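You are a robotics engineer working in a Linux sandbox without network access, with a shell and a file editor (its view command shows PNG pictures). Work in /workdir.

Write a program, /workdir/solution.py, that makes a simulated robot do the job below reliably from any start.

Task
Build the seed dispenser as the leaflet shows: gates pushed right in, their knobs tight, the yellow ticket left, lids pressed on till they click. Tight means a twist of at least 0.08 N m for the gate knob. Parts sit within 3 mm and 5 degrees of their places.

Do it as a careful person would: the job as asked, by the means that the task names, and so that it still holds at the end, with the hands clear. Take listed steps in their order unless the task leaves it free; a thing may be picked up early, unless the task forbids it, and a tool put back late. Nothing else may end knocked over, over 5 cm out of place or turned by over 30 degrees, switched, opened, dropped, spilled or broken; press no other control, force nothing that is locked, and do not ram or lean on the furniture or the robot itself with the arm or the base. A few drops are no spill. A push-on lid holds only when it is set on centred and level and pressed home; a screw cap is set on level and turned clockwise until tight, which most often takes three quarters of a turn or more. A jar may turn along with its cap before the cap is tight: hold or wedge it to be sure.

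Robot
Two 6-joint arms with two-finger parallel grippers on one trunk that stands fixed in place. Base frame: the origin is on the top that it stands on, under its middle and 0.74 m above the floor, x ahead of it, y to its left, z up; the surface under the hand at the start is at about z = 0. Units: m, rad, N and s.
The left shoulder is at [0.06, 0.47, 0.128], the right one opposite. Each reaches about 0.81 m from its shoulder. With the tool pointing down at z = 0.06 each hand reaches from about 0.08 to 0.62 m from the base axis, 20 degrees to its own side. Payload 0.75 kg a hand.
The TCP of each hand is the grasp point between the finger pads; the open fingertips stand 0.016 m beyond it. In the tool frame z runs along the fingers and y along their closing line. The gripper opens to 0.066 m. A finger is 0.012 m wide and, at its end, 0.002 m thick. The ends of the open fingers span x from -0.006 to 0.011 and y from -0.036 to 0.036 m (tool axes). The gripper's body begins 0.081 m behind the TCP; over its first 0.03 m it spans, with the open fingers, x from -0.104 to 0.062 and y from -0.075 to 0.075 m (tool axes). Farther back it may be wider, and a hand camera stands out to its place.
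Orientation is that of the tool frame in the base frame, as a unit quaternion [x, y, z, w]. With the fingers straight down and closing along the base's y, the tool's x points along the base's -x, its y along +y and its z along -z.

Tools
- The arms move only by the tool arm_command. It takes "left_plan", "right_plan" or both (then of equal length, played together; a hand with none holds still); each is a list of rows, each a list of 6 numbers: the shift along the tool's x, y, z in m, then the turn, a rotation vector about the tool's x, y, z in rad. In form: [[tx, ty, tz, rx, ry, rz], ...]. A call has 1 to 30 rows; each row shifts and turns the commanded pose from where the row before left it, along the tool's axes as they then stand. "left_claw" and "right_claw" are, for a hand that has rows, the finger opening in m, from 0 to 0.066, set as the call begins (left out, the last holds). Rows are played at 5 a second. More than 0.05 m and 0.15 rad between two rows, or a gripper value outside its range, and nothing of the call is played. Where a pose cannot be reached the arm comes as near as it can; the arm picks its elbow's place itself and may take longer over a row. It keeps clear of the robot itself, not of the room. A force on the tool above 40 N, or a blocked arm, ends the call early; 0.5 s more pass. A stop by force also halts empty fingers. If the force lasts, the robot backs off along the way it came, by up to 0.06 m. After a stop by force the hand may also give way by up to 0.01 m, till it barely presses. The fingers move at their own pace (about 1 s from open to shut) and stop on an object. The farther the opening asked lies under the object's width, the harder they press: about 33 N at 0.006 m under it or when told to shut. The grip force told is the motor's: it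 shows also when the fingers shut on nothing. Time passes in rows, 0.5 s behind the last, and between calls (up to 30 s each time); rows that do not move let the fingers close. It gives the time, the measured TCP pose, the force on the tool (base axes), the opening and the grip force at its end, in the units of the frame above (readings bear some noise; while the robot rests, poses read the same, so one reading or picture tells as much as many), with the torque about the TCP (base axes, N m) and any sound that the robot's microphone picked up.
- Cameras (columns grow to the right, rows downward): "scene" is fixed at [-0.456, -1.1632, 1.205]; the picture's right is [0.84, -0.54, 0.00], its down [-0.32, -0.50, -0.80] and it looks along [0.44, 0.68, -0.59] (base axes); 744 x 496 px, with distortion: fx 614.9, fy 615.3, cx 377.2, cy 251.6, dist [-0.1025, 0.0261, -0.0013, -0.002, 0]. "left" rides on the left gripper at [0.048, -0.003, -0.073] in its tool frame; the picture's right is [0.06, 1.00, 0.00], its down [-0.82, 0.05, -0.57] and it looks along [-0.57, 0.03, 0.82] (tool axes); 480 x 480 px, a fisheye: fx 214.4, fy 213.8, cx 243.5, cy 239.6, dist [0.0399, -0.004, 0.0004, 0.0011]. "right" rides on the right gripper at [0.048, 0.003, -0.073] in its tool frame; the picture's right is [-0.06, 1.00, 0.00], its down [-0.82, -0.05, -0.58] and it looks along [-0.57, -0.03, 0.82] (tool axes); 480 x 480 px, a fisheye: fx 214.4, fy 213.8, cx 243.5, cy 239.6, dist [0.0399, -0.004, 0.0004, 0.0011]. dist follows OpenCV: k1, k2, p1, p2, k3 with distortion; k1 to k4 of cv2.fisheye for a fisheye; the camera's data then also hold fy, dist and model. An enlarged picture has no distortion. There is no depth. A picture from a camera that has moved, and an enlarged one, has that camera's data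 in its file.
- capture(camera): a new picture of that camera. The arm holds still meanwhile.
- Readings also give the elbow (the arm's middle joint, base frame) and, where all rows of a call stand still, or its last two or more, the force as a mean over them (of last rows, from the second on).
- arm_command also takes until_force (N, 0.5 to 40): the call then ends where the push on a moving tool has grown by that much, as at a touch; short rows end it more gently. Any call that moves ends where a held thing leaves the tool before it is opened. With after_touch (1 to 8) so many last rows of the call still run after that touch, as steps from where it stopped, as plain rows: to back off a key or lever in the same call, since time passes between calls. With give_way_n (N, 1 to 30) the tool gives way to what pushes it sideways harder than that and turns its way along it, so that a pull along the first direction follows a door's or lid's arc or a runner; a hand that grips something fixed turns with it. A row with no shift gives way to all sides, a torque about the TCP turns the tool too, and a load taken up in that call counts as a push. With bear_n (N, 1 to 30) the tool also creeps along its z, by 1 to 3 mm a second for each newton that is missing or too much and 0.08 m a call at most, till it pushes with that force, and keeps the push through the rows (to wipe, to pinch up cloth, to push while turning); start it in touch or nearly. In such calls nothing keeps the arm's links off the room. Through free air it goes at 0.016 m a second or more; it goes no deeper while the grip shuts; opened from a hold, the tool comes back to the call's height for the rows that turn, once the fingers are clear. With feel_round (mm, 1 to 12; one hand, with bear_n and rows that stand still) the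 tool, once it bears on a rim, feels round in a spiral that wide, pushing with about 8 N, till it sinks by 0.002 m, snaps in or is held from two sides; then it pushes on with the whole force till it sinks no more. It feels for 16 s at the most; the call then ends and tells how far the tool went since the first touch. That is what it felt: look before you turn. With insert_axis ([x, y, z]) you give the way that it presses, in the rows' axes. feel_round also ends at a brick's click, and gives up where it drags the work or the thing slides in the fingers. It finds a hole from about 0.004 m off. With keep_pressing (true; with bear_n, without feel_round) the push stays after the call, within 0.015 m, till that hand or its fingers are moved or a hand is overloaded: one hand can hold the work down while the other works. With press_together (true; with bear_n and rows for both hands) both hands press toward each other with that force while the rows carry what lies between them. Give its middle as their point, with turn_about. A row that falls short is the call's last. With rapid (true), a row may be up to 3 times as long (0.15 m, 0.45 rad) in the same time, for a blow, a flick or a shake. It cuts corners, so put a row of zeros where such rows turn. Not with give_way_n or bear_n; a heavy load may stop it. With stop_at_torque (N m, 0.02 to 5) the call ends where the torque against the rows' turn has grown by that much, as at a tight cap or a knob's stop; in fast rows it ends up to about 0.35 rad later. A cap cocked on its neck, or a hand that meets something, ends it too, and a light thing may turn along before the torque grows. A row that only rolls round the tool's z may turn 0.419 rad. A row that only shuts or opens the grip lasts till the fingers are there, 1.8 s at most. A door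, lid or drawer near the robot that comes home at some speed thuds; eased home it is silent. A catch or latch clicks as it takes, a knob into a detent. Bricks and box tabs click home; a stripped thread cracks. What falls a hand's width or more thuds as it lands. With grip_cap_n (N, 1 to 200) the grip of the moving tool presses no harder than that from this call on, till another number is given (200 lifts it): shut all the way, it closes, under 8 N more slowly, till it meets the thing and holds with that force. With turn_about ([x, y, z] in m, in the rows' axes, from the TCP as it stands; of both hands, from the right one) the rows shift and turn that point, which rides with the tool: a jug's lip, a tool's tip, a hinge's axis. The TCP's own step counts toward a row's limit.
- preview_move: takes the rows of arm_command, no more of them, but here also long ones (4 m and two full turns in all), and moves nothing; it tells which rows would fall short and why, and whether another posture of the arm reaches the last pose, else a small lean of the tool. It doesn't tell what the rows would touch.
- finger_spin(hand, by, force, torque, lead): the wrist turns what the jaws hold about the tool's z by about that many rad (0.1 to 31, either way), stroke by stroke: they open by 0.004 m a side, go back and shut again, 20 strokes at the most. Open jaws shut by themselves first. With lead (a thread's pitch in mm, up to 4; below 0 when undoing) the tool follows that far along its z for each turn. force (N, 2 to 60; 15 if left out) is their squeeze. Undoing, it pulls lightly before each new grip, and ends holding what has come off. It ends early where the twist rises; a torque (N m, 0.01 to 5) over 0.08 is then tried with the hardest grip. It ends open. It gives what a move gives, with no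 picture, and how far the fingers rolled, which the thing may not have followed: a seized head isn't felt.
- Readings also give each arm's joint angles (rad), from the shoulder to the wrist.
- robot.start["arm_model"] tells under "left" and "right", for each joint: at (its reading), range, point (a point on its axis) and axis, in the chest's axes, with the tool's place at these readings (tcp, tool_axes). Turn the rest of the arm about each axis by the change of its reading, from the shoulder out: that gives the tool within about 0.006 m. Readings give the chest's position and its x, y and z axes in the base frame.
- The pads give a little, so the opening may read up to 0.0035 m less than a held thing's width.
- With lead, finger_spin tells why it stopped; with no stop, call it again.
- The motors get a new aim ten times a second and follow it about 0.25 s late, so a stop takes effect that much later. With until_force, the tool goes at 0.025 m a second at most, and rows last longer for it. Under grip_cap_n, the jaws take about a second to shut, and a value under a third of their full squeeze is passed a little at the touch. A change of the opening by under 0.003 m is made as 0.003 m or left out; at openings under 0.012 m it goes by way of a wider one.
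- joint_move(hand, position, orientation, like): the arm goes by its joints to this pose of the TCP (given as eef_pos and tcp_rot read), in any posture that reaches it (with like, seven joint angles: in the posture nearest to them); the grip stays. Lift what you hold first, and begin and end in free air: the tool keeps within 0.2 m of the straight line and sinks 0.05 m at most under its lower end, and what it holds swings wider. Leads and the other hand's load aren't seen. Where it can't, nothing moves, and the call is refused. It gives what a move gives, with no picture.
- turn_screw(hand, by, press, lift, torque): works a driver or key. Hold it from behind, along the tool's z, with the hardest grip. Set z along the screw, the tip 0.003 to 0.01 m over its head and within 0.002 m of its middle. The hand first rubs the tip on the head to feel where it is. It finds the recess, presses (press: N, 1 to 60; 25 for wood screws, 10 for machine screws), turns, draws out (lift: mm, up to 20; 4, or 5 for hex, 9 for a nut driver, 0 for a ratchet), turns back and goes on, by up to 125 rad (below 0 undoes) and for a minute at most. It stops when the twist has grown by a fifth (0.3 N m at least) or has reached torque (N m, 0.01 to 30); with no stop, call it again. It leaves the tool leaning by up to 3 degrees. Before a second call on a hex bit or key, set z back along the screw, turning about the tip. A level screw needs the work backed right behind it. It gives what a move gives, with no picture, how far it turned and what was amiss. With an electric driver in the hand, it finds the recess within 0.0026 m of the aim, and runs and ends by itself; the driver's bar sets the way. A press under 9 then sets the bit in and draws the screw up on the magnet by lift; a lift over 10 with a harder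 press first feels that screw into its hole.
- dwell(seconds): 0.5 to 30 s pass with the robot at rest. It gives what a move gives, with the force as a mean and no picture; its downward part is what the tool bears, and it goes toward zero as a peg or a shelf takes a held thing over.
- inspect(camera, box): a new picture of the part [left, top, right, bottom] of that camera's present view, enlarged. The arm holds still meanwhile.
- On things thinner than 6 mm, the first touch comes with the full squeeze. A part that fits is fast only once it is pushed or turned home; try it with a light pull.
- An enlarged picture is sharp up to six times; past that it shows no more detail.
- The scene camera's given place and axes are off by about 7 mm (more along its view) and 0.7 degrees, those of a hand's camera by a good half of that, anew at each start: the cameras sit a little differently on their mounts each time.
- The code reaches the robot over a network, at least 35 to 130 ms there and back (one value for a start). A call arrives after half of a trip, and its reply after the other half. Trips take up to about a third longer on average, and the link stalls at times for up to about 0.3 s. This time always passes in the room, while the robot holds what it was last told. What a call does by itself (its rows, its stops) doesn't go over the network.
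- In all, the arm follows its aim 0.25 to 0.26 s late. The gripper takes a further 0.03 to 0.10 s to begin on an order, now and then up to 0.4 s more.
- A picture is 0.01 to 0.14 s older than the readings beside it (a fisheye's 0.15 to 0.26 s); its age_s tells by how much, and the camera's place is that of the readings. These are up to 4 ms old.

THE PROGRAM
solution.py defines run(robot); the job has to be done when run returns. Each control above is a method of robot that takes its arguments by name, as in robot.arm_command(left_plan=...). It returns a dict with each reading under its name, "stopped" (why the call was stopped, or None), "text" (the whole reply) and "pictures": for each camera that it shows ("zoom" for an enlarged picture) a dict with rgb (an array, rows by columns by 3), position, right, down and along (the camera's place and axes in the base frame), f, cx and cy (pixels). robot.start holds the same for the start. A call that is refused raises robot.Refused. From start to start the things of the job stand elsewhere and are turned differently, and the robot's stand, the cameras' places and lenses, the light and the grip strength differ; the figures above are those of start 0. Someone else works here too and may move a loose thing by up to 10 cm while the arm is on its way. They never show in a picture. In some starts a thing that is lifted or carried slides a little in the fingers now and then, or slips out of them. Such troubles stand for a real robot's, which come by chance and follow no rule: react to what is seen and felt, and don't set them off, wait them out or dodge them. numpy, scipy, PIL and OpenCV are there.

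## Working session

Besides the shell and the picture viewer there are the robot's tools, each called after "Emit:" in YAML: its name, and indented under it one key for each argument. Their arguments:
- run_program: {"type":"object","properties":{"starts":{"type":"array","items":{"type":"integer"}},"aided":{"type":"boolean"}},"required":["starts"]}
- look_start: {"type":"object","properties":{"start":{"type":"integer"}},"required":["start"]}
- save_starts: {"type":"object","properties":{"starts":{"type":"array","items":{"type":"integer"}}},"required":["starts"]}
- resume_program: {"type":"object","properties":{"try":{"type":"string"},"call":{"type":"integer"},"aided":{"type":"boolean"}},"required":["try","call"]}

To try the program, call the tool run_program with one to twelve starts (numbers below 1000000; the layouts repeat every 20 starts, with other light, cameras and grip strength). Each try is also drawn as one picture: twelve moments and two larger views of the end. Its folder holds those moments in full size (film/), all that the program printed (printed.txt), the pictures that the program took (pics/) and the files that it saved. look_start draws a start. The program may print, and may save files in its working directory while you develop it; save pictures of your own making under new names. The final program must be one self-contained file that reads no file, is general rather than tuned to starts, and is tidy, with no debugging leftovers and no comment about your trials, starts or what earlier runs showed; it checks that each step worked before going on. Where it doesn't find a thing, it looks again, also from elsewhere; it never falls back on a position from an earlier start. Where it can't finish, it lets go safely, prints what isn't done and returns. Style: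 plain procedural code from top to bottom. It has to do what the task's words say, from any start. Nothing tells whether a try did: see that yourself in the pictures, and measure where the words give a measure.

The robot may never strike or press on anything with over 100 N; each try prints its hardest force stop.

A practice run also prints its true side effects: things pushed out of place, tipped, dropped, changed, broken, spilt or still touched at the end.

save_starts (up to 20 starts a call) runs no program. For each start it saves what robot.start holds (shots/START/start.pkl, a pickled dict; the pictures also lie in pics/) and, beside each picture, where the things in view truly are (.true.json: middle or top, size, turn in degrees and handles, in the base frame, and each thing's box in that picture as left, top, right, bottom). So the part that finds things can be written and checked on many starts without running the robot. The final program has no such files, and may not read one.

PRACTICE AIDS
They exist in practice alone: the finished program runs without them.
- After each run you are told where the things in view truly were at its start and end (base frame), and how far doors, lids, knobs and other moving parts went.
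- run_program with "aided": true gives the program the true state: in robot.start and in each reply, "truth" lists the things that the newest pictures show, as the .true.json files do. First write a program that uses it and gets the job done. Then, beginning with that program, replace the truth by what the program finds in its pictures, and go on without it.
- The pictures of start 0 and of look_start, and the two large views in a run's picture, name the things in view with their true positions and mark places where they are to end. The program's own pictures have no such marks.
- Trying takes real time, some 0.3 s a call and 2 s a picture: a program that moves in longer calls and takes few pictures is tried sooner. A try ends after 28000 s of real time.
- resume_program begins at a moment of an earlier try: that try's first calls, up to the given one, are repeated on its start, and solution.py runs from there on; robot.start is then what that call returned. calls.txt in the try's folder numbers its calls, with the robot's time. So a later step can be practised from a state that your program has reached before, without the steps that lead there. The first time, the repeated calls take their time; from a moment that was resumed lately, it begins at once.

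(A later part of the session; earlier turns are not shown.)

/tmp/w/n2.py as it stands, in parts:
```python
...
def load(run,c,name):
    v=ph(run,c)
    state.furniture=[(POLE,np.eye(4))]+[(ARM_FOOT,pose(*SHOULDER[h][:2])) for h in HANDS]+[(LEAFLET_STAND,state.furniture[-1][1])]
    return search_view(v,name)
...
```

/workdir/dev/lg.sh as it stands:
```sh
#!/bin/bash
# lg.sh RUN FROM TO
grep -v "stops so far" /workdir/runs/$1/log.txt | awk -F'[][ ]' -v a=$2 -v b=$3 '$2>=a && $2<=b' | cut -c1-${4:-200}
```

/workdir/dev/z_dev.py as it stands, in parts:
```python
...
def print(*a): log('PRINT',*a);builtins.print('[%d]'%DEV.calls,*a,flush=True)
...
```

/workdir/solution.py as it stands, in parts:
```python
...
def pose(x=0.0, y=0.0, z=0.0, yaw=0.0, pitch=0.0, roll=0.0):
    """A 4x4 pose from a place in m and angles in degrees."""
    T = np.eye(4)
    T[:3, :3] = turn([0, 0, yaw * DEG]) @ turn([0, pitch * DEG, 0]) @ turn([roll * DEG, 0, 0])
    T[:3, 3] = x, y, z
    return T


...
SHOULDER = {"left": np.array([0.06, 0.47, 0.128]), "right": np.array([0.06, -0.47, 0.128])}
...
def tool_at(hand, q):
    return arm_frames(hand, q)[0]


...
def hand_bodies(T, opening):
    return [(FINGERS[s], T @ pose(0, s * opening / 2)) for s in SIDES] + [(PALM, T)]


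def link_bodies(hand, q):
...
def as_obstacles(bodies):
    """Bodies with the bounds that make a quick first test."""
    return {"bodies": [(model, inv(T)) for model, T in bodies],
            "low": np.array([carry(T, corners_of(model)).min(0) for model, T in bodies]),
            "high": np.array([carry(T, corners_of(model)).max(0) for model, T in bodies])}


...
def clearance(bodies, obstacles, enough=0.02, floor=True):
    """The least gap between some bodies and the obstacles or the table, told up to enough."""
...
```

```bash
cd /workdir; dev/lg.sh 040_start89 1235 1285 170 | grep -v "accept" | head -60; echo; dev/lg.sh 040_start90 1160 1195 170 | grep -v "accept" | head -50
```

```text
[1235 1614s]   LOOK lid 2 True go 20.6 aside [-0.2 -0.7  0. ] turn [-0.6 -0.3 -0.4]
[1236 1616s]     mv go 15.1 aside [-0.8  0.3  0. ] turn [-0.6 -0.1 -0. ] F [4.4, -6.4, 2.5] M [0.06, 0.13, -0.01] e [ 0.2 -1.5 -0.3 -0.5 -0.5  0.4] op 6.8
[1237 1617s]     mv go 10.2 aside [-0.6 -0.3  0. ] turn [-0.5 -0.1 -0.1] F [5.5, -7.2, 3.0] M [0.06, 0.08, 0.06] e [ 0.2 -1.3 -0.7 -0.5 -0.3  0.2] op 6.8
[1238 1618s]     mv go 9.8 aside [-0.2 -0.7  0. ] turn [-0.7 -0.2 -0.1] F [4.7, -6.2, 3.7] M [0.07, 0.07, 0.06] e [ 0.1 -1.3 -0.5 -0.6 -0.3  0.2] op 6.8
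[1239 1618s]     mv go 6.4 aside [0.1 0.4 0. ] turn [-0.4 -0.3 -0.3] F [5.2, -6.7, 4.1] M [0.05, 0.1, 0.04] e [ 0.1 -1.1 -0.9 -0.6  0.1  0.3] op 6.8
[1240 1619s]     mv go 5.4 aside [0.  0.3 0. ] turn [-0.4 -0.4 -0.4] F [4.6, -6.2, 4.1] M [0.08, 0.15, 0.05] e [ 0.2 -0.9 -1.  -0.5  0.2  0.4] op 6.8
[1241 1620s]     mv go 5.3 aside [-0.   0.9  0. ] turn [-0.3 -0.5 -0.1] F [1.2, -1.3, 1.1] M [0.0, 0.04, -0.01] e [ 0.2 -0.1 -0.8 -0.4  0.1  0.4] op 6.8
[1241 1620s] ENTER lid 2 False go 5.3 aside [-0.   0.9  0. ] turn [-0.3 -0.5 -0.1]
[1242 1621s]     mv go 4.4 aside [-0.1  0.5  0. ] turn [-0.5 -0.5  0.1] F [-0.7, 1.0, 0.0] M [-0.06, -0.03, -0.01] e [ 0.2  0.1 -0.9 -0.2  0.1  0.2] op 6.8
[1242 1621s] ENTER lid 2 False go 4.4 aside [-0.1  0.5  0. ] turn [-0.5 -0.5  0.1]
[1242 1621s] ENTER lid 2 False go 4.4 aside [-0.1  0.5  0. ] turn [-0.5 -0.5  0.1]
[1243 1622s]     mv go 3.7 aside [ 0.2 -0.2  0. ] turn [-0.5 -0.6 -0. ] F [3.9, -6.0, 5.3] M [0.08, 0.01, 0.03] e [-0.  -0.8 -0.6 -0.2 -0.1 -0.1] op 6.8
[1245 1622s]   LOOK lid 2 True go 4.4 aside [ 0.3 -0.6  0. ] turn [-0.9 -0.9 -0.2]
[1245 1622s] ENTER lid 2 False go 4.4 aside [ 0.3 -0.6  0. ] turn [-0.9 -0.9 -0.2]
[1246 1625s]     mv go 26.2 aside [-0.5  3.6  0. ] turn [ 0.1  0.1 -0.1] F [-3.6, 5.4, -3.7] M [-0.04, -0.14, -0.07] e [ 0.2  0.4 -1.9 -0.3  0.5 -0. ] op 6.8
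[1248 1625s]   LOOK lid 2 True go 25.6 aside [-0.3  4.   0. ] turn [ 0.1 -0.3 -0.9]
[1249 1628s]     mv go 19.8 aside [0.8 1.6 0. ] turn [ 0.3 -0.1  0.1] F [-2.0, 3.7, -2.5] M [-0.03, 0.04, -0.02] e [ 0.3  0.4 -1.9 -0.2  0.4  0.2] op 6.8
[1250 1628s]     mv go 18.8 aside [ 0.9 -1.6  0. ] turn [-0.1 -0.4  0.1] F [-0.4, 0.3, 0.7] M [-0.02, 0.04, -0.01] e [ 0.3  0.3 -1.1 -0.2  0.2  0.2] op 6.8
[1252 1628s]   SHIFTED lid 2 [ 0.3  0.6 -1.5  1.   1.2  0.4]
[1252 1628s]   LOOK lid 2 True go 17.7 aside [ 1.2 -0.6  0. ] turn [1.2 0.7 0.8]
[1253 1631s]     mv go 17.2 aside [-2.   0.5  0. ] turn [0.1 0.3 0.2] F [4.1, -6.6, 2.1] M [0.07, 0.05, 0.04] e [ 0.2 -1.2 -0.8 -0.3 -0.2  0.5] op 6.8
[1254 1632s]     mv go 12.1 aside [-0.1 -0.1  0. ] turn [-0.1  0.1  0.1] F [3.5, -6.5, 4.2] M [0.05, 0.12, 0.03] e [ 0.1 -1.1 -0.6 -0.5 -0.2  0.5] op 6.8
[1255 1633s]     mv go 10.4 aside [-0.4  0.8  0. ] turn [-0.3 -0.2  0.4] F [5.3, -6.2, 3.4] M [0.03, 0.13, 0.02] e [ 0.1 -1.2 -0.9 -0.3 -0.1  0.1] op 6.8
[1256 1634s]     mv go 8.3 aside [ 0.3 -0.   0. ] turn [-0.4 -0.2  0.2] F [4.5, -6.2, 2.7] M [0.05, 0.1, 0.05] e [ 0.1 -1.2 -0.5 -0.3 -0.3  0.2] op 6.8
[1257 1634s]     mv go 5.9 aside [-0.2  0.6  0. ] turn [-0.3 -0.2  0.1] F [4.4, -7.3, 2.9] M [0.07, 0.09, 0.02] e [ 0.2 -1.4 -0.5 -0.4 -0.3  0.3] op 6.8
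[1257 1634s] ENTER lid 2 False go 5.9 aside [-0.2  0.6  0. ] turn [-0.3 -0.2  0.1]
[1258 1635s]     mv go 5.0 aside [0.6 0.9 0. ] turn [-0.4 -0.2  0.2] F [3.3, -4.7, 3.0] M [0.11, 0.0, 0.05] e [ 0.1 -0.8 -0.7 -0.2 -0.1 -0.2] op 6.8
[1260 1635s]   LOOK lid 2 True go 5.4 aside [0.3 0.5 0. ] turn [ 0.1 -0.4  0.3]
[1260 1635s] ENTER lid 2 False go 5.4 aside [0.3 0.5 0. ] turn [ 0.1 -0.4  0.3]
[1261 1639s]     mv go 26.5 aside [-1.3  1.8  0. ] turn [ 0.2 -0.  -0.2] F [-2.7, 3.7, -3.0] M [-0.06, -0.11, -0.01] e [-0.   0.2 -1.6  0.1  0.2 -0.2] op 6.8
[1261 1639s] PRINT Trouble: the lid won't go in.
[1261 1639s] RECOVER {'left': (['lid 2'], 0.0068), 'right': ([], 0.0655)} set()
[1261 1639s] CHECKPOINT trouble call 1261 real 3310 cpu 175
[1262 1640s]     mv go 25.5 aside [-0.6  2.4  0. ] turn [ 0.4 -0.  -0.4] F [1.8, -5.0, 3.3] M [0.12, 0.04, 0.08] e [ 0.1 -0.8 -0.6 -0.2 -0.2  0.1] op 6.8
[1263 1641s]     mv go 25.2 aside [-0.6  2.4  0. ] turn [ 0.4 -0.  -0.4] F [3.2, -4.7, 2.8] M [0.1, 0.04, 0.05] e [ 0.1 -0.8 -0.7 -0.2 -0.1  0.1] op 6.8
[1266 1644s] STEP lid -1
[1266 1644s] ENTER lid 2 False go 25.1 aside [-0.6  2.6  0. ] turn [ 0.4  0.  -0.4]
[1267 1646s]     mv go 34.7 aside [-1.8  4.2  0. ] turn [ 0.4  0.1 -0.3] F [-4.1, 5.0, -4.7] M [-0.09, -0.05, -0.03] e [ 0.1  0.1 -1.5 -0.2  0.  -0.1] op 6.8
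[1267 1646s] CHECKPOINT holding lid 2 call 1267 real 3321 cpu 175
[1268 1647s]     mv go 35.5 aside [-1.7  2.9  0. ] turn [0.2 0.1 0. ] F [-2.1, 2.7, -1.9] M [0.01, 0.09, 0.04] e [ 0.1  0.3 -1.7 -0.  -0.   0.1] op 6.8
[1271 1650s]   LOOK lid 2 True go 35.6 aside [-1.8  3.1  0. ] turn [-0.1  0.6  0. ]
[1272 1653s]     mv go 27.3 aside [1.3 0.6 0. ] turn [-0.9 -0.3 -0.1] F [4.4, -6.1, 3.8] M [0.03, 0.12, 0.05] e [ 0.4 -1.3 -0.5 -0.6 -0.4  0.6] op 6.8
[1273 1654s]     mv go 18.9 aside [-0.4  1.1  0. ] turn [-0.7 -0.5 -0.1] F [4.5, -5.5, 1.8] M [-0.01, 0.06, -0.01] e [ 0.4 -1.1 -0.7 -0.5 -0.2  0.6] op 6.8
[1275 1654s]   LOOK lid 2 True go 18.6 aside [0.  1.4 0. ] turn [-0.8 -0.4 -0.2]
[1276 1657s]     mv go 11.2 aside [-0.2  0.2  0. ] turn [-0.7 -0.4 -0. ] F [4.5, -6.6, 2.9] M [0.09, 0.13, 0.01] e [ 0.4 -1.  -1.  -0.5 -0.1  0.3] op 6.8
[1277 1658s]     mv go 11.2 aside [-0.2  0.1  0. ] turn [-0.7 -0.4 -0.1] F [4.0, -6.1, 2.7] M [0.04, 0.12, 0.06] e [ 0.4 -1.  -0.9 -0.5 -0.2  0.1] op 6.8
[1278 1658s]     mv go 8.4 aside [-0.1 -0.   0. ] turn [-0.7 -0.3 -0.1] F [4.5, -6.3, 2.7] M [0.1, 0.14, 0.04] e [ 0.4 -1.  -1.  -0.6 -0.1  0.1] op 6.8
[1279 1659s]     mv go 8.5 aside [-0.1  0.9  0. ] turn [-0.4 -0.4  0. ] F [-0.7, 2.2, -1.1] M [-0.08, -0.05, -0.05] e [ 0.4 -0.1 -1.1 -0.4  0.  -0. ] op 6.8
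[1280 1660s]     mv go 7.1 aside [0.2 0.  0. ] turn [-0.5 -0.5 -0. ] F [1.3, -3.2, 2.0] M [0.08, 0.1, 0.0] e [ 0.4  0.1 -0.8 -0.4 -0.1  0.2] op 6.8
[1281 1661s]     mv go 4.9 aside [0.2 0.  0. ] turn [-0.4 -0.3  0. ] F [0.8, -0.4, 1.8] M [0.06, 0.06, 0.05] e [ 0.4  0.1 -0.4 -0.4 -0.4  0.3] op 6.8
[1281 1661s] ENTER lid 2 False go 4.9 aside [0.2 0.  0. ] turn [-0.4 -0.3  0. ]
[1282 1662s]     mv go 2.1 aside [ 0.5 -0.8  0. ] turn [-0.4 -0.4 -0.1] F [1.2, -2.7, 7.0] M [0.04, 0.21, 0.02] e [ 0.4  0.1 -0.6 -0.4  0.   0.2] op 6.8
[1282 1662s] ENTER lid 2 True go 2.1 aside [ 0.5 -0.8  0. ] turn [-0.4 -0.4 -0.1]
[1282 1662s] ENTER lid 2 True go 2.1 aside [ 0.5 -0.8  0. ] turn [-0.4 -0.4 -0.1]
[1284 1662s]   SHIFTED lid 2 [-0.8 -1.   2.5 -1.9 -1.   0.2]
[1284 1662s]   LOOK lid 2 True go 4.6 aside [-0.6 -1.6  0. ] turn [-2.4 -1.2  0.1]
[1284 1662s] ENTER lid 2 True go 4.6 aside [-0.6 -1.6  0. ] turn [-2.4 -1.2  0.1]
[1285 1665s]     mv go 4.8 aside [-0.8  0.2  0. ] turn [-0.8 -0.7  0.1] F [-2.9, 4.1, 3.4] M [-0.26, 0.04, 0.02] e [ 0.3  0.9 -1.2 -0.3  0.8 -0.5] op 6.8

[1160 1600s]   LOOK lid 2 True go 6.1 aside [-0.4  0.8  0. ] turn [-0.4  0.7 -0. ]
[1160 1600s] ENTER lid 2 False go 6.1 aside [-0.4  0.8  0. ] turn [-0.4  0.7 -0. ]
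[1161 1604s]     mv go 23.6 aside [-0.2  2.4  0. ] turn [0.5 0.1 0.1] F [-3.6, 5.5, -4.6] M [-0.11, -0.01, -0.07] e [ 0.1 -0.  -1.6 -0.2  0.3 -0.5] op 6.9
[1163 1604s]   LOOK lid 2 True go 23.4 aside [-1.5  2.5  0. ] turn [ 0.6 -0.9 -0.2]
[1164 1606s]     mv go 20.5 aside [-2.3 -0.2  0. ] turn [ 0.1  0.1 -0.3] F [-3.8, 5.5, -2.5] M [0.12, 0.04, 0.05] e [-0.2  0.1 -1.7 -0.  -0.  -0.2] op 6.9
[1165 1607s]     mv go 18.8 aside [ 0.3 -1.3  0. ] turn [-0.2 -0.1 -0.3] F [0.5, -1.4, 2.6] M [0.1, 0.1, 0.03] e [-0.3  0.  -0.7 -0.1 -0.3 -0. ] op 6.9
[1167 1607s]   LOOK lid 2 True go 19.0 aside [ 0.  -1.4  0. ] turn [-0.3 -0.1 -0.4]
[1168 1610s]     mv go 14.4 aside [ 0.7 -0.2  0. ] turn [-0.3 -0.1 -0.5] F [4.3, -6.8, 3.9] M [0.12, 0.05, 0.02] e [-0.1 -1.6 -0.2 -0.2 -0.5  0.4] op 6.9
[1169 1611s]     mv go 10.3 aside [ 0.8 -0.2  0. ] turn [-0.3  0.  -0.2] F [3.5, -6.7, 4.1] M [0.1, 0.1, 0.02] e [ 0.1 -1.7 -0.1 -0.5 -0.4  0.4] op 6.9
[1170 1612s]     mv go 8.4 aside [0.1 0.4 0. ] turn [-0.3  0.  -0.1] F [3.9, -6.4, 2.9] M [0.12, 0.1, 0.05] e [ 0.1 -1.6 -0.3 -0.5 -0.3  0.4] op 6.9
[1171 1612s]     mv go 6.6 aside [0.5 0.3 0. ] turn [-0.3  0.  -0. ] F [3.9, -6.0, 3.8] M [0.1, 0.16, 0.04] e [ 0.2 -1.6 -0.3 -0.6 -0.3  0.3] op 6.9
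[1172 1613s]     mv go 6.5 aside [-0.2  0.9  0. ] turn [-0.5 -0.1 -0. ] F [4.3, -6.9, 4.4] M [0.1, 0.17, 0.0] e [ 0.3 -1.3 -0.4 -0.7 -0.2  0.4] op 6.9
[1173 1614s]     mv go 7.1 aside [-0.8  0.   0. ] turn [-0.7 -0.8 -0.1] F [2.7, -5.1, 7.1] M [0.18, 0.27, 0.04] e [-0.  -0.8 -0.4 -0.1 -0.1  0.2] op 6.9
[1173 1614s] ENTER lid 2 False go 7.1 aside [-0.8  0.   0. ] turn [-0.7 -0.8 -0.1]
[1174 1615s]     mv go 6.8 aside [-1.  -0.1  0. ] turn [-0.6 -0.8 -0.5] F [-1.4, 0.9, 5.1] M [0.1, 0.13, 0.02] e [-0.3  0.1 -0.3  0.2 -0.1  0.3] op 6.9
[1174 1615s] ENTER lid 2 False go 6.8 aside [-1.  -0.1  0. ] turn [-0.6 -0.8 -0.5]
[1175 1616s]     mv go 6.6 aside [-1.4  0.4  0. ] turn [-0.4 -0.8 -0.4] F [1.6, -3.2, 3.3] M [-0.01, 0.14, 0.01] e [-0.  -0.8 -0.5 -0.2 -0.1 -0.4] op 6.9
[1177 1616s]   LOOK lid 2 True go 6.4 aside [-2.9  0.3  0. ] turn [-0.3  0.3 -0.3]
[1177 1616s] ENTER lid 2 False go 6.4 aside [-2.9  0.3  0. ] turn [-0.3  0.3 -0.3]
[1178 1619s]     mv go 23.4 aside [-1.2  1.1  0. ] turn [ 0.3  0.1 -0.1] F [-3.3, 5.9, -3.4] M [-0.12, -0.02, -0.06] e [-0.1  0.  -1.7 -0.3  0.5 -0.5] op 6.9
[1178 1619s] PRINT Trouble: the lid won't go in.
[1178 1619s] RECOVER {'left': (['lid 2'], 0.0069), 'right': ([], 0.066)} set()
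[1178 1619s] CHECKPOINT trouble call 1178 real 3216 cpu 191
[1179 1620s]     mv go 23.4 aside [-1.   1.3  0. ] turn [ 0.3  0.1 -0. ] F [1.2, -2.1, 2.1] M [-0.05, 0.04, -0.01] e [ 0.  -0.8 -0.5 -0.2  0.1 -0.4] op 6.9
[1180 1621s]     mv go 23.2 aside [-1.   1.4  0. ] turn [ 0.3  0.1 -0. ] F [2.1, -2.5, 1.7] M [-0.07, 0.03, -0.01] e [ 0.  -0.8 -0.5 -0.2  0.1 -0.4] op 6.9
[1183 1625s] STEP lid -1
[1183 1625s] ENTER lid 2 False go 22.8 aside [-1.3  1.7  0. ] turn [0.4 0.2 0. ]
[1184 1626s]     mv go 32.1 aside [-2.4  3.   0. ] turn [ 0.9  0.5 -0.1] F [-3.2, 6.0, -4.1] M [-0.14, -0.02, -0.06] e [-0.  -0.2 -1.3 -0.2  0.  -0.4] op 6.9
[1184 1626s] CHECKPOINT holding lid 2 call 1184 real 3227 cpu 191
[1185 1628s]     mv go 33.3 aside [-1.  1.  0.] turn [ 0.3  0.2 -0.1] F [-0.6, 1.2, -0.8] M [0.1, 0.07, 0.08] e [-0.  -0.2 -1.4 -0.1 -0.   0. ] op 6.9
[1188 1630s]   LOOK lid 2 True go 33.7 aside [-2.5  1.   0. ] turn [-0.1 -0.1 -0. ]
[1189 1633s]     mv go 23.8 aside [-0.7 -1.1  0. ] turn [-0.2 -0.3 -0.1] F [4.4, -7.2, 3.7] M [0.12, 0.06, 0.04] e [-0.2 -1.7 -0.2  0.1 -0.6  0.2] op 6.9
[1190 1634s]     mv go 14.7 aside [-0.7 -0.9  0. ] turn [-0.1 -0.1 -0.1] F [4.8, -7.4, 3.6] M [0.13, 0.05, 0.08] e [-0.3 -1.8 -0.2  0.  -0.6  0.1] op 6.9
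[1192 1634s]   LOOK lid 2 True go 15.0 aside [-0.5 -0.9  0. ] turn [-0.2 -0.2 -0.1]
[1193 1637s]     mv go 13.3 aside [0.1 0.5 0. ] turn [-0.2 -0.3 -0.1] F [4.1, -6.3, 2.9] M [0.14, 0.06, 0.07] e [-0.3 -1.7 -0.3  0.1 -0.5  0.1] op 6.9
[1194 1637s]     mv go 9.5 aside [0.7 0.6 0. ] turn [-0.1 -0.2 -0.1] F [4.4, -6.6, 3.7] M [0.13, 0.04, 0.06] e [-0.1 -1.7 -0.5  0.1 -0.4  0.1] op 6.9
[1195 1638s]     mv go 9.0 aside [0.7 0.2 0. ] turn [-0.2 -0.2 -0. ] F [4.3, -6.8, 3.0] M [0.13, 0.04, 0.04] e [-0.  -1.6 -0.4 -0.1 -0.3  0.2] op 6.9
```

```bash
cd /workdir; cat src/b_parts.py; python - <<'E'
import pickle,glob,numpy as np
np.set_printoptions(precision=2,suppress=True,linewidth=200)
Q=[]
for f in glob.glob('runs/0[34]*/moves.pkl'):
    if 'start84' in f: continue
    try: m=pickle.load(open(f,'rb'))
    except Exception as e: continue
    for r in m: Q.append(np.r_[r[3],r[1]=='left'])
Q=np.array(Q)
r=0.3059*np.sin(Q[:,1]+0.196)+0.3*np.sin(Q[:,1]+Q[:,2])
print(len(Q),np.percentile(r,[0,0.01,0.1,1,50]))
for j in range(6): print(j,np.percentile(Q[:,j],[0,0.01,0.1,1,50,99,99.9,99.99,100]))
E
```

```text
# ---------------------------------------------------------------- the parts (mm; x away from the front, y left, z up)

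def ring(x, radius, count):
    return [(x + radius * np.cos(a), radius * np.sin(a)) for a in np.arange(count) * 2 * np.pi / count]


SIDES = (1, -1)
SHAPES = {
    "foot": [slab(0, 0, 139, 199, 0, 12)] + frame(0, 0, 107, 148, 102, 142, 12, 17)
    + [wall for s in SIDES for wall in frame(0, s * 84, 98.8, 20.8, 90.8, 12.8, 12, 36, 1)],
    "panel": [slab(0, 0, 90, 12, 1, 111) + slab(0, 0, 88, 10, 0, 112)],
    "pan": [slab(0, 0, 100, 140, 0, 4)] + frame(0, 0, 100, 140, 95.6, 135.6, 0, 18),
    "grid": frame(0, 0, 93, 133, 85.5, 126, 0, 13) + [slab(0, k * 21.2, 93, 4, 0, 13) for k in range(-2, 3)],
    "bracket": [box(-49, 49, -26.3, 26.3, 15.5, 30), box(41, 45, -59, 59, 30, 48)]
    + [solid for s in SIDES for solid in (box(s * 18.8, s * 49, -94, 94, 15.5, 30), box(-49, 49, s * 63.7, s * 94, 15.5, 30),
                                          box(-49, 49, s * 74.6, s * 94, 0, 30))],
    "spout": frame(0, 0, 36, 36, 28, 28, 0, 36) + frame(0, 0, 56, 56, 28, 28, 36, 39.6)
    + frame(0, 0, 56, 56, 28, 28, 45.2, 49) + frame(0, 0, 49, 49, 41, 41, 49, 64, 1)
    + [box(-38, -28, -28, 28, 36, 39.6), box(22, 28, -28, 28, 39.6, 45.2)]
    + [prism([(-38, s * 28), (-38, s * 23), (-34, s * 20.5), (28, s * 20.5), (28, s * 28)], 39.6, 45.2) for s in SIDES],
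    "gate": [prism([(x, s * y) for x, y in ((-49, 12), (-39, 20), (46, 20), (49, 17)) for s in SIDES], 0, 3.8),
             slab(-36, 0, 15.7, 15.7, 3.8, 17), prism(ring(-36, 3, 6), 17, 27)],
    "knob": [[(x, y, z) for radius, z in ((13, 0), (12.1, 19)) for x, y in ring(0, radius, 12)], prism(ring(0, 3.6, 12), -0.2, 1)],
    "hopper": frame(-42.6, 0, 9.8, 50, 3.8, 43.8, 88.5, 104, 0.8) + [slab(-42.6, 0, 9.8, 50, 88.5, 90.5)]
    + [[(-22 + k * x, s * y, z) for x, z in ((1.9, 40), (4.9, 40), (4.9, 107), (3.9, 107), (1.9, 105)) for y in (22, 26)]
       for k in SIDES for s in SIDES],
    "pane": [slab(0, 0, 3, 51, 0, 62)],
    "ticket": [slab(0, 0, 3, 43, 0, 45)],
    "lid": [slab(0, 0, 68.5, 50.5, 0, 6.5), slab(0, 0, 75.6, 57.6, 6.5, 8.9), slab(0, 0, 30.3, 6.9, 8.9, 23)],
    "block": [slab(0, 0, 112, 80, 0, 23.6)],
    "rack": [slab(0, 0, 151, 65, 0, 15.7)],
}
SEE_THROUGH = {"hopper": frame(0, 0, 76, 58, 70, 52, 40, 115) + frame(0, 0, 40, 40, 34, 34, 0, 15.7)
               + [slab(0, 0, 40, 40, 15.7, 15.7)[::2] + slab(0, 0, 76, 58, 40, 40)[::2]]}
MODELS = {kind: build_model(solids, SEE_THROUGH.get(kind, ())) for kind, solids in SHAPES.items()}
# Only the rims of the knob and of its hole show as edges, not its flutes.
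MODELS["knob"] = build_model(SHAPES["knob"], spacing=1.0)
RIMS = np.abs(MODELS["knob"]["tangents"][:, 2]) < 0.5
MODELS["knob"].update({key: MODELS["knob"][key][RIMS] for key in ("points", "tangents")})

# What stands in the two holders at the start.
CONTENTS = {
    "block": [("panel 1", pose(0, 0.024, 0.006)), ("panel 2", pose(0, -0.024, 0.006))],
    "rack": [(name, pose(x, 0, 0.006)) for name, x in
             (("ticket 1", -0.06), ("ticket 2", -0.02), ("pane 1", 0.02), ("pane 2", 0.06))],
}

# How a part that has toppled may lie (pitch and roll).
TOPPLED = {"hopper": [(0, 90), (0, -90), (90, 0), (-79, 0), (180, 0)], "knob": [(90, 0), (180, 0)], "pane": [(90, 0)], "ticket": [(90, 0)],
           "spout": [(0, 74), (0, -74), (0, 90), (0, -90), (74, 0), (90, 0), (-60, 0), (180, 0)], "panel": [(0, 90), (90, 0)]}
# The turns after which a part looks much as before, though it isn't the same.
LOOKALIKES = {"spout": [pose(yaw=90), pose(yaw=180), pose(yaw=270)], "hopper": [pose(yaw=180)], "gate": [pose(yaw=180)],
              "bracket": [pose(yaw=180)], "knob": [pose(0, 0, 0.019, roll=180)]}
# What has the table's colour.
WOODEN = ("panel", "block", "rack")

# The hand in the tool frame. A finger's y counts outward from its tip's face.
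FINGER_LINES = [((8.95, 0, 16), (-1.14, 0, 16)), ((-1.14, 0, 16), (-19.08, 5.02, -36)),
                ((9, 1.38, 16), (14.22, 13.14, -10)), ((8.95, 0, 16), (15.97, 3.88, -20)),
                ((2.8, 1.76, -1.69), (6.25, 3.75, -20)), ((2.8, 1.76, -1.69), (-7.07, 4.57, -30))]
FINGER = [[(x, y, 16.3) for x in (-1.5, 9.3) for y in (0, 1.6)] + [(x, y, -45) for x in (-23, 25) for y in (5.5, 27)],
          box(-24, 28, 6, 28, -81, -45)]
PINCH = pose(-0.004, 0, -0.011)
FINGERS = {s: build_model([np.multiply(solid, (1, s, 1)) for solid in FINGER], spacing=3.5) for s in SIDES}
PALM = build_model([box(-23, 23, -75, 75, -118, -81), box(20, 62, -10, 10, -106, -82), box(-108, -20, -24, 24, -152, -105),
                    box(-30, 30, -36, 36, -230, -118)], spacing=9)
ARM_LINK = build_model([box(-34, 34, -34, 34, 20, 330)], spacing=20)
LEAFLET_STAND = build_model([[(x, y, z) for x, z in ((0, 0), (148, 257), (296, 0)) for y in (-210, 210)]], spacing=6)
POLE = build_model([prism(ring(-4, 52, 12), 0, 45), slab(-4, 0, 72, 72, 45, 105), prism(ring(-4, 34, 6), 105, 1000)], spacing=40)
ARM_FOOT = build_model([prism(ring(0, 100, 10), 0, 60)], spacing=30)
PATCH = build_model([prism(ring(0, 150, 8), -2, 0)], spacing=30)


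def kind_of(name):
    return name.split()[0]


def on_table(model, attitude):
    """The pose in which a model that is turned like this touches the table with its middle over the origin."""
    T = attitude @ pose(*-middle_of(model))
    return pose(0, 0, -carry(T, model["points"])[:, 2].min()) @ T


def resting_poses(kind):
    """The poses in which a part may lie on the bare table, the upright one first."""
    return [on_table(MODELS[kind], pose(pitch=pitch, roll=roll)) for pitch, roll in [(0, 0)] + TOPPLED.get(kind, [])]


def leaning_poses(kind):
    """Poses in which a part may lean on something, some 25 degrees apart."""
    slopes = [(pitch, around) for pitch in range(22, 170, 23) for around in np.linspace(0, 360, round(14 * np.sin(pitch * DEG)), False)]
    return [on_table(MODELS[kind], pose(pitch=pitch) @ pose(yaw=around)) for pitch, around in slopes if kind in TOPPLED or pitch < 50]


def finger_creases(opening):
    """The creases of both fingers that the hand's own camera sees."""
    lines = np.array([np.add(line, (0, opening / MM / 2, 0)) * (1, s, 1) for line in FINGER_LINES for s in SIDES]) * MM
    way = lines[:, 1] - lines[:, 0]
    points = (lines[:, :1] + np.linspace(0.06, 0.97, 20)[:, None] * way[:, None]).reshape(-1, 3)
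    return {"points": points, "tangents": np.repeat(way / np.linalg.norm(way, axis=1, keepdims=True), 20, 0),
            "opaque": (), "milky": (), "low": points.min(0), "high": points.max(0)}


65546 [0.01 0.01 0.03 0.16 0.44]
0 [-2.92 -2.8  -1.36 -0.12  0.86  1.51  2.18  2.97  3.06]
1 [-1.26 -1.16 -1.05 -0.63  0.31  0.86  0.96  1.02  1.06]
2 [0.23 0.25 0.53 0.72 1.38 2.47 2.62 2.7  2.84]
3 [-2.88 -2.81 -2.39 -1.47 -0.01  1.3   1.83  2.58  2.67]
4 [0.25 0.27 0.33 0.56 1.39 1.83 2.07 2.2  2.2 ]
5 [-2.85 -2.83 -2.72 -2.7   0.69  2.7   2.71  2.83  2.92]
```

```bash
cd /workdir; cat src/e_belief.py; sed -n 120,197p src/a_geom.py
```

```text
# ---------------------------------------------------------------- what is known about where things are
#
# One Kalman filter holds the arms' errors, the cameras' places and every part's pose in the frame of what
# carries it (the table, a hand or another part). Each entry has six uncertain numbers.

state = SimpleNamespace()
DRIFT = spread(0.8, 0.25)


class Trouble(Exception):
    """A step did not go as it should. After the message come the names of things that have gone astray."""


def believe(name, parent, value, cov):
    """Starts a new estimate, independent of all others."""
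    if name not in state.slot:
        state.slot[name] = slice(len(state.cov), len(state.cov) + 6)
        state.cov = np.pad(state.cov, (0, 6))
    slot = state.slot[name]
    state.cov[slot, :] = state.cov[:, slot] = 0
    state.cov[slot, slot] = cov
    state.value[name], state.parent[name] = value, parent


def loosen(name, cov):
    state.cov[state.slot[name], state.slot[name]] += cov


def start_beliefs(robot):
    state.robot, state.reply = robot, robot.start
    state.slot, state.value, state.parent, state.cov = {}, {}, {}, np.zeros((0, 0))
    state.q, state.aim, state.looked_from, state.way, state.droop, state.grip = {}, {}, {}, {}, {}, {}
    state.unsure, state.astray, state.doubts, state.clicked = set(HANDS), set(), [], False
    state.parked = {hand: False for hand in HANDS}
    state.things, state.mounted = [], {("foot", 0): "foot"}
    state.furniture = [(POLE, np.eye(4))] + [(ARM_FOOT, pose(*SHOULDER[hand][:2])) for hand in HANDS]
    state.lens = {hand: {key: robot.start["pictures"][hand][key] for key in ("f", "fy", "cx", "cy", "dist")} for hand in HANDS}
    for hand in HANDS:
        state.q[hand] = state.aim[hand] = state.looked_from[hand] = read_joints(robot.start, hand)
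        state.way[hand] = state.droop[hand] = np.zeros(6)
        mount = inv(tool_at(hand, state.q[hand])) @ camera_pose(robot.start["pictures"][hand])
        believe(hand + " offsets", None, np.zeros(6), np.eye(6) * (1.5 * DEG) ** 2)
        believe(hand + " sag", None, np.zeros(6), np.diag(np.array([0.01, 0.25, 0.35, 1, 1, 0.01]) * DEG) ** 2)
        believe(hand + " base", None, pose(*SHOULDER[hand]), spread(2, 0.3))
        believe(hand + " drift", None, np.eye(4), DRIFT)
        believe(hand + " camera", hand, mount, spread(3.5, 0.6))
        believe(hand + " fingers", hand, np.eye(4), spread((2, 0.3, 1), (0.3, 1, 0.3)))
    refresh()


def true_tool(hand, q):
    """Where the tool truly is when the joints read q."""
    T = tool_at(hand, q + state.value[hand + " offsets"] + state.value[hand + " sag"] * weight_on_joints(hand, q))
    T[:3, 3] -= SHOULDER[hand]
    return state.value[hand + " base"] @ T @ state.value[hand + " drift"]


def where(name):
    """A thing's believed pose in the base frame."""
    if name is None:
        return np.eye(4)
    if name in HANDS:
        return state.tool[name]
    return where(state.parent[name]) @ state.value[name]


def refresh():
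    state.tool = {hand: true_tool(hand, state.q[hand]) for hand in HANDS}


def dependence(name):
    """How a thing's pose (as a motion in the base frame) depends on the filter's numbers."""
    if name is None:
        return np.zeros((6, len(state.cov)))
    if name not in HANDS:
        J = dependence(state.parent[name])
        J[:, state.slot[name]] = adjoint(where(name))
        return J
    J = dependence(None)
    _, places, axes = arm_frames(name, state.q[name])
    J[:, state.slot[name + " offsets"]] = np.vstack([np.cross(places, axes).T, axes.T])
    J[:, state.slot[name + " sag"]] = J[:, state.slot[name + " offsets"]] * weight_on_joints(name, state.q[name])
    J[:, state.slot[name + " base"]] = adjoint(state.value[name + " base"])
    J[:, state.slot[name + " drift"]] = adjoint(where(name))
    return J


def relative(name, other):
    """How a thing's pose against another's depends on the filter's numbers, and its covariance (own axes)."""
    H = adjoint(inv(where(name))) @ (dependence(name) - dependence(other))
    return H, H @ state.cov @ H.T


def let_drift():
    """What is left of an arm's error after calibration changes as the arm moves."""
    for hand in HANDS:
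        moved = np.linalg.norm((state.q[hand] - state.looked_from[hand]) * [1, 1, 1, 0.6, 0.6, 0.4])
        if moved < 1e-3:
            continue
        kept = 0.99 * np.exp(-0.5 * (moved / 0.35) ** 2)
        name = hand + " drift"
        state.value[name] = twist(kept * untwist(state.value[name]))
        state.cov[state.slot[name], :] *= kept
        state.cov[:, state.slot[name]] *= kept
        loosen(name, (1 - kept ** 2) * DRIFT)
        state.looked_from[hand] = state.q[hand]
    refresh()


def absorb(H, information, pull):
    """Takes in a measurement of H times the filter's numbers, given as its information matrix and vector."""
    PH = state.cov @ H.T
    gain = PH @ np.linalg.inv(np.eye(6) + information @ H @ PH)
    change = gain @ pull
    state.cov -= gain @ information @ PH.T
    state.cov = (state.cov + state.cov.T) / 2
    for name, slot in state.slot.items():
        value = state.value[name]
        state.value[name] = value + change[slot] if value.ndim == 1 else value @ twist(change[slot])
    refresh()


def carried_by(name, carrier):
    while name is not None and name != carrier:
        name = state.parent.get(name)
    return name == carrier


def with_contents(name):
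    return [other for other in state.things if other == name] + \
           [other for other in state.things if other != name and carried_by(other, name)]


def held_in(hand):
    return [name for name in state.things if state.parent[name] == hand]


def opening_of(hand):
    return state.reply[hand + "_opening"]


def hand_bodies(T, opening):
    return [(FINGERS[s], T @ pose(0, s * opening / 2)) for s in SIDES] + [(PALM, T)]


def link_bodies(hand, q):
    _, places, axes = arm_frames(hand, q)
    bodies = []
    for start, end in ((places[1], places[2]), (places[2], places[3])):
        along = (end - start) / np.linalg.norm(end - start)
        T = pose(*start)
        T[:3, :3] = np.c_[np.cross(axes[1], along), axes[1], along]
        bodies.append((ARM_LINK, T))
    return bodies


def arm_bodies(hand):
    return hand_bodies(where(hand), opening_of(hand)) + link_bodies(hand, state.q[hand])


def thing_bodies(but=()):
    return [(MODELS[kind_of(name)], where(name)) for name in state.things if name not in but]


def other_hand(hand):
    return HANDS[1 - HANDS.index(hand)]




def build_model(solids, milky=(), spacing=2.0):
    """Points along the creases of a union of convex solids, given by their corners in mm."""
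    every = [np.array(s, float) * MM for s in list(solids) + list(milky)]
    planes = stack_planes(every)
    points, tangents = [], []
    for corners in every:
        faces = faces_of(corners)
        on = np.abs(corners @ faces[:, :3].T + faces[:, 3]) < 1e-7
        for i in range(len(corners)):
            for j in range(i):
                if (on[i] & on[j]).sum() < 2:
                    continue
                way = corners[j] - corners[i]
                length = np.linalg.norm(way)
                count = int(round(length / (spacing * MM)))
                for t in (np.arange(count) + 0.5) / max(count, 1):
                    points.append(corners[i] + t * way)
                    tangents.append(way / length)
    points, tangents = np.array(points), np.array(tangents)
    u = np.cross(tangents, np.eye(3)[np.abs(tangents).argmin(1)])
    u /= np.linalg.norm(u, axis=1, keepdims=True)
    v = np.cross(tangents, u)
    filled = np.zeros(len(points), int)
    for a in (np.arange(24) + 0.5) * np.pi / 12:
        probe = points + 0.1 * MM * (np.cos(a) * u + np.sin(a) * v)
        filled += ((planes[:, :, :3] @ probe.T + planes[:, :, 3:]).max(1) < 0).any(0)
    keep = np.flatnonzero((filled != 12) & (filled < 24))
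    cells = np.c_[np.round(points[keep] / (0.5 * MM)), np.round(np.abs(tangents[keep]))]
    keep = keep[np.sort(np.unique(cells, axis=0, return_index=True)[1])]
    corners = np.vstack(every)
    return {"points": points[keep], "tangents": tangents[keep], "solids": every, "planes": planes,
            "opaque": planes[:len(solids)], "milky": planes[len(solids):], "low": corners.min(0), "high": corners.max(0)}


def hidden(points, eye, planes):
    """Which points a set of convex solids hides from the eye."""
    if not len(planes) or not len(points):
        return np.zeros(len(points), bool)
    a = (planes[:, :, :3] @ points.T + planes[:, :, 3:] + 0.05 * MM).astype(np.float32)
    b = (planes[:, :, :3] @ eye + planes[:, :, 3]).astype(np.float32)[:, :, None]
    closing = a - b
    t = a / np.where(np.abs(closing) < 1e-9, -1e-9, closing)
    enter = np.where(closing > 1e-9, t, 0).max(1).clip(0)
    leave = np.where(closing > 1e-9, 1, t).min(1).clip(None, 1)
    return (enter < leave).any(0)


def merge(placed):
    """One model made of several (model, pose) pairs."""
    def stacked(key):
        most = max(m[key].shape[1] for m, T in placed)
        return np.vstack([np.concatenate([m[key]] + [m[key][:, :1]] * (most - m[key].shape[1]), 1) @ inv(T) for m, T in placed])

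    points = np.vstack([carry(T, m["points"]) for m, T in placed])
    return {"points": points, "tangents": np.vstack([m["tangents"] @ T[:3, :3].T for m, T in placed]),
            "solids": [carry(T, corners) for m, T in placed for corners in m["solids"]],
            "opaque": stacked("opaque"), "milky": stacked("milky"), "low": points.min(0), "high": points.max(0)}


def corners_of(model):
    return np.array(box(*np.c_[model["low"], model["high"]].ravel()))


def middle_of(model):
    return (model["low"] + model["high"]) / 2


def radius_of(model):
    return np.linalg.norm(model["high"] - model["low"]) / 2


def apart(model, T, U):
    """How far a model's points lie from each other in two poses."""
    return np.sqrt(np.mean(np.sum((carry(T, model["points"]) - carry(U, model["points"])) ** 2, 1)))
```

```bash
cd /workdir; python - <<'E'
import pickle,glob,numpy as np,re
np.set_printoptions(precision=2,suppress=True,linewidth=200)
import importlib.util,sys
sys.path.insert(0,'.')
import solution as S
n=0
for f in sorted(glob.glob('runs/0[34]*/moves.pkl')):
    if 'start84' in f or not ('035' in f or '040' in f): continue
    try: m=pickle.load(open(f,'rb'))
    except Exception as e: continue
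    log=open(f.replace('moves.pkl','log.txt')).read().splitlines()
    steps=[(int(l[1:].split()[0]),l.split('] ')[1]) for l in log if '] STEP' in l]
    last=-10
    for r in m:
        q=r[3]; rad=0.3059*np.sin(q[1]+0.196)+0.3*np.sin(q[1]+q[2])
        if rad<0.10 or q[2]>2.62:
            if r[0]-last>4: print(f[5:16],r[0],r[1],q,round(rad,3),S.tool_at(r[1],q)[:3,3],[s for c,s in steps if c<=r[0]][-1:])
            last=r[0]
E
```

```text
035_start60 27 left [ 1.05 -0.82  1.97  0.03  1.7  -0.03] 0.095 [0.13 0.34 0.31] []
035_start70 27 left [ 1.02 -0.82  1.97 -0.02  1.75  0.03] 0.096 [0.14 0.35 0.3 ] []
035_start70 273 left [ 0.41 -0.37  2.65 -0.04  0.88  0.33] 0.176 [0.22 0.41 0.03] ['STEP bracket 0']
035_start70 1128 right [ 0.25 -0.06  2.67  1.55  0.88 -2.62] 0.192 [ 0.27 -0.26  0.06] ['STEP ticket 1']
035_start71 27 left [ 1.1  -0.82  1.99  0.    1.67 -0.01] 0.098 [0.13 0.33 0.3 ] []
040_start80 27 left [ 1.06 -0.83  1.98  0.02  1.69 -0.02] 0.094 [0.13 0.34 0.3 ] []
040_start80 440 left [ 0.94 -1.17  2.79 -0.03  0.71  0.05] 0.047 [0.18 0.32 0.15] ['STEP gate 1']
040_start90 27 left [ 1.02 -0.82  1.98 -0.02  1.75  0.04] 0.095 [0.14 0.35 0.3 ] []
040_start90 253 left [ 0.42 -0.37  2.65 -0.03  0.89  0.33] 0.175 [0.22 0.41 0.03] ['STEP bracket 0']
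040_start90 1036 right [ 0.25 -0.05  2.67  1.56  0.88 -2.63] 0.194 [ 0.27 -0.26  0.06] ['STEP ticket 1']
```

```bash
cd /workdir; cat > /tmp/t.py <<'E'
import pickle,glob,numpy as np,sys
np.set_printoptions(precision=2,suppress=True,linewidth=200)
sys.path.insert(0,'.')
import solution as S
def own(hand,q):
    T=S.tool_at(hand,q)
    base=(S.ARM_LINK,S.pose(*S.SHOULDER[hand][:2],-0.17))
    return [round(1000*S.clearance(S.hand_bodies(T,0.066),S.as_obstacles([b]),0.1,False)) for b in (S.link_bodies(hand,q)[0],S.link_bodies(hand,q)[1],base)]
print(own('left',np.array([0.71,-0.8,2.83,-0.73,1.27,0.95])))
print(own('left',np.array([ 0.52,-1.1,2.07,-0.13,2.05,0.42])))
for f,c in (('034_start7',1323),('037_start9',1330)):
    for r in pickle.load(open('runs/%s/moves.pkl'%f,'rb')):
        if c<=r[0]<=c+3: print(f,r[0],r[1],r[3],own(r[1],r[3]))
res=[]
for f in sorted(glob.glob('runs/040*/moves.pkl')):
    if 'start84' in f: continue
    for r in pickle.load(open(f,'rb')):
        if r[3][2]>2.2 or r[3][4]>1.9: res.append(own(r[1],r[3]))
res=np.array(res); print(len(res),np.percentile(res,[0,1,10],axis=0))
E
python /tmp/t.py; dev/lg.sh 037_start9 1315 1336 | grep -v accept | head -30
```

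```text
[16, -30, 13]
[71, -15, 100]
034_start7 1323 left [ 1.5  -0.85  2.41  0.24  1.95 -1.68] [5, -12, 22]
034_start7 1325 left [ 1.34 -0.67  1.77 -0.66  2.07  0.99] [96, -27, 100]
037_start9 1330 left [1.09 0.73 1.06 0.03 1.34 0.07] [100, -12, 100]
037_start9 1331 left [1.1  0.74 1.06 0.03 1.35 0.07] [100, -12, 100]
037_start9 1332 left [1.1  0.74 1.06 0.03 1.35 0.07] [100, -12, 100]
037_start9 1333 left [1.1  0.74 1.04 0.03 1.36 0.07] [100, -11, 100]
272 [[ 48.   -34.    20.  ]
 [ 63.71 -33.29  62.  ]
 [ 80.   -32.    72.4 ]]
[1315 1485s]     mv go 61.3 aside [ 0.  -0.2  3.2] turn [ 0.  -0.2  0.1] F [-2.7, 5.6, -1.7] M [-0.1, -0.01, 0.01] e [-0.4  0.4 -1.4  0.2  0.2 -0.5] op 14.8
[1316 1486s]     mv go 56.6 aside [0.  0.1 2.1] turn [ 0.1 -0.2  0.1] F [-2.5, 4.5, -1.7] M [-0.11, -0.06, 0.03] e [-0.3  0.3 -1.5  0.2  0.3 -0.4] op 14.8
[1317 1487s]     mv go 55.4 aside [ 0.  -0.7  1.1] turn [ 0.1 -0.2  0. ] F [-2.2, 3.9, -1.6] M [-0.04, 0.04, -0.01] e [-0.4  0.3 -1.4  0.2  0.1 -0.4] op 14.8
[1318 1488s]     mv go 54.0 aside [0.  0.3 0.4] turn [ 0.2 -0.2  0.1] F [-1.3, 3.1, 0.0] M [0.08, 0.12, -0.02] e [-0.4  0.3 -1.2  0.3 -0.1 -0.5] op 14.8
[1319 1488s]     mv go 52.6 aside [ 0.   0.5 -1.7] turn [ 0.3 -0.1 -0. ] F [-2.9, 4.1, -0.9] M [0.05, 0.09, 0.03] e [-0.3  0.2 -1.3  0.3 -0.1 -0.3] op 14.8
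[1320 1489s]     mv go 50.3 aside [ 0.  -0.5 -0.7] turn [ 0.1 -0.2 -0. ] F [-4.7, 4.6, -1.6] M [-0.12, -0.1, 0.01] e [-0.4  0.3 -1.5  0.3  0.3 -0.4] op 14.8
[1321 1490s]     mv go 50.0 aside [ 0.  -1.2 -0.1] turn [ 0.2 -0.   0. ] F [-5.2, 4.9, -2.0] M [-0.07, -0.07, 0.09] e [-0.8  0.3 -1.5  0.2  0.  -0.8] op 14.8
[1322 1491s]     mv go 47.1 aside [ 0.  -1.9  0.7] turn [ 0.1  0.1 -0.2] F [-6.2, 5.4, -1.4] M [-0.05, -0.09, 0.12] e [-1.2  0.4 -1.5  0.1 -0.  -0.9] op 14.8
[1322 1491s] ENTER gate 2 False go 47.1 aside [ 0.  -1.9  0.7] turn [ 0.1  0.1 -0.2]
[1323 1491s]     mv go 47.0 aside [ 0.  -2.4 -0.1] turn [ 0.1  0.2 -0.2] F [-7.3, 2.9, 0.7] M [0.12, 0.0, 0.15] e [-1.6  0.3 -1.3 -0.  -0.2 -1.3] op 14.8
[1323 1491s] ENTER gate 2 False go 47.0 aside [ 0.  -2.4 -0.1] turn [ 0.1  0.2 -0.2]
[1323 1491s] ENTER gate 2 False go 47.0 aside [ 0.  -2.4 -0.1] turn [ 0.1  0.2 -0.2]
[1324 1492s]     mv go 49.5 aside [ 0.  -3.3 -2. ] turn [ 0.   0.4 -0.3] F [1.9, -4.6, 0.8] M [0.13, 0.03, 0.06] e [-0.2 -0.7 -0.8  0.1  0.  -0.6] op 14.8
[1326 1492s]   LOOK gate 2 True go 49.7 aside [ 0.  -3.1 -2.3] turn [-0.   0.2 -0.3]
[1326 1492s] ENTER gate 2 False go 49.7 aside [ 0.  -3.1 -2.3] turn [-0.   0.2 -0.3]
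[1327 1496s]     mv go 77.9 aside [ 0.  -0.2  6.3] turn [-0.6 -0.3 -0.3] F [4.0, -5.5, -0.5] M [0.09, 0.12, 0.02] e [ 0.1 -1.1 -0.3 -0.2 -0.3  0.2] op 14.8
[1327 1496s] PRINT Trouble: the gate won't go in.
[1327 1496s]   PLAN gate 2 1.3 left held False cpu 288
[1327 1496s] PUT left gate 2 [320. -40.   0.   0.   0. -60.]
[1328 1503s]     mv go 62.2 aside [   0.  -154.6  -99.6] turn [ -1.1   0.3 -56.3] F [1.3, -1.6, 1.5] M [0.07, 0.09, 0.03] e [ 0.2  0.2 -1.  -0.7  0.4 -1.4] op 14.8
[1329 1503s]   in hand [-0.1  0.  -1.8  0.1  0.4 -0.1]
[1330 1503s]    > arm_command left hand out of reach, approached as far as the arm can: row 2 (row 2: the arm would meet the other arm; short by 0.004 m and 0.0 rad)
[1330 1504s]     mv go 61.5 aside [   0.  -155.7 -104.4] turn [ -1.1   0.2 -56.6] F [1.1, -0.1, 2.3] M [0.03, 0.11, 0.05] e [ 0.4  1.9  0.5 -1.4 -2.6 -2.4] op 14.8
[1331 1504s]    > arm_command left hand out of reach, approached as far as the arm can: row 1 (row 1: the arm would meet the other arm; short by 0.009 m and 0.0 rad)
[1331 1505s]     mv go 62.9 aside [   0.  -154.9 -106.6] turn [ -0.7   0.6 -56.8] F [-1.9, 4.7, -0.2] M [-0.11, -0.02, 0.03] e [ 0.4  3.4  2.5 -1.7 -6.3 -3. ] op 14.8
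[1332 1505s]    > arm_command left hand out of reach, approached as far as the arm can: row 1 (row 1: the arm would meet the other arm; short by 0.009 m and 0.0 rad)
[1332 1506s]     mv go 62.9 aside [   0.  -154.9 -106.7] turn [ -0.7   0.6 -56.8] F [-2.7, 4.5, 1.0] M [-0.13, -0.04, 0.0] e [  0.5   5.2   4.3  -2.1 -10.1  -3.6] op 14.8
[1333 1506s]    > arm_command left hand out of reach, approached as far as the arm can: row 2 (row 2: the arm would meet the other arm; short by 0.005 m and 0.0 rad)
[1333 1507s]     mv go 63.5 aside [   0.  -154.2 -103.7] turn [ -0.5   0.9 -56.9] F [-3.4, 6.9, -0.9] M [-0.16, -0.01, 0.0] e [-0.  -1.   0.2 -0.7 -0.6 -1.2] op 14.8
```

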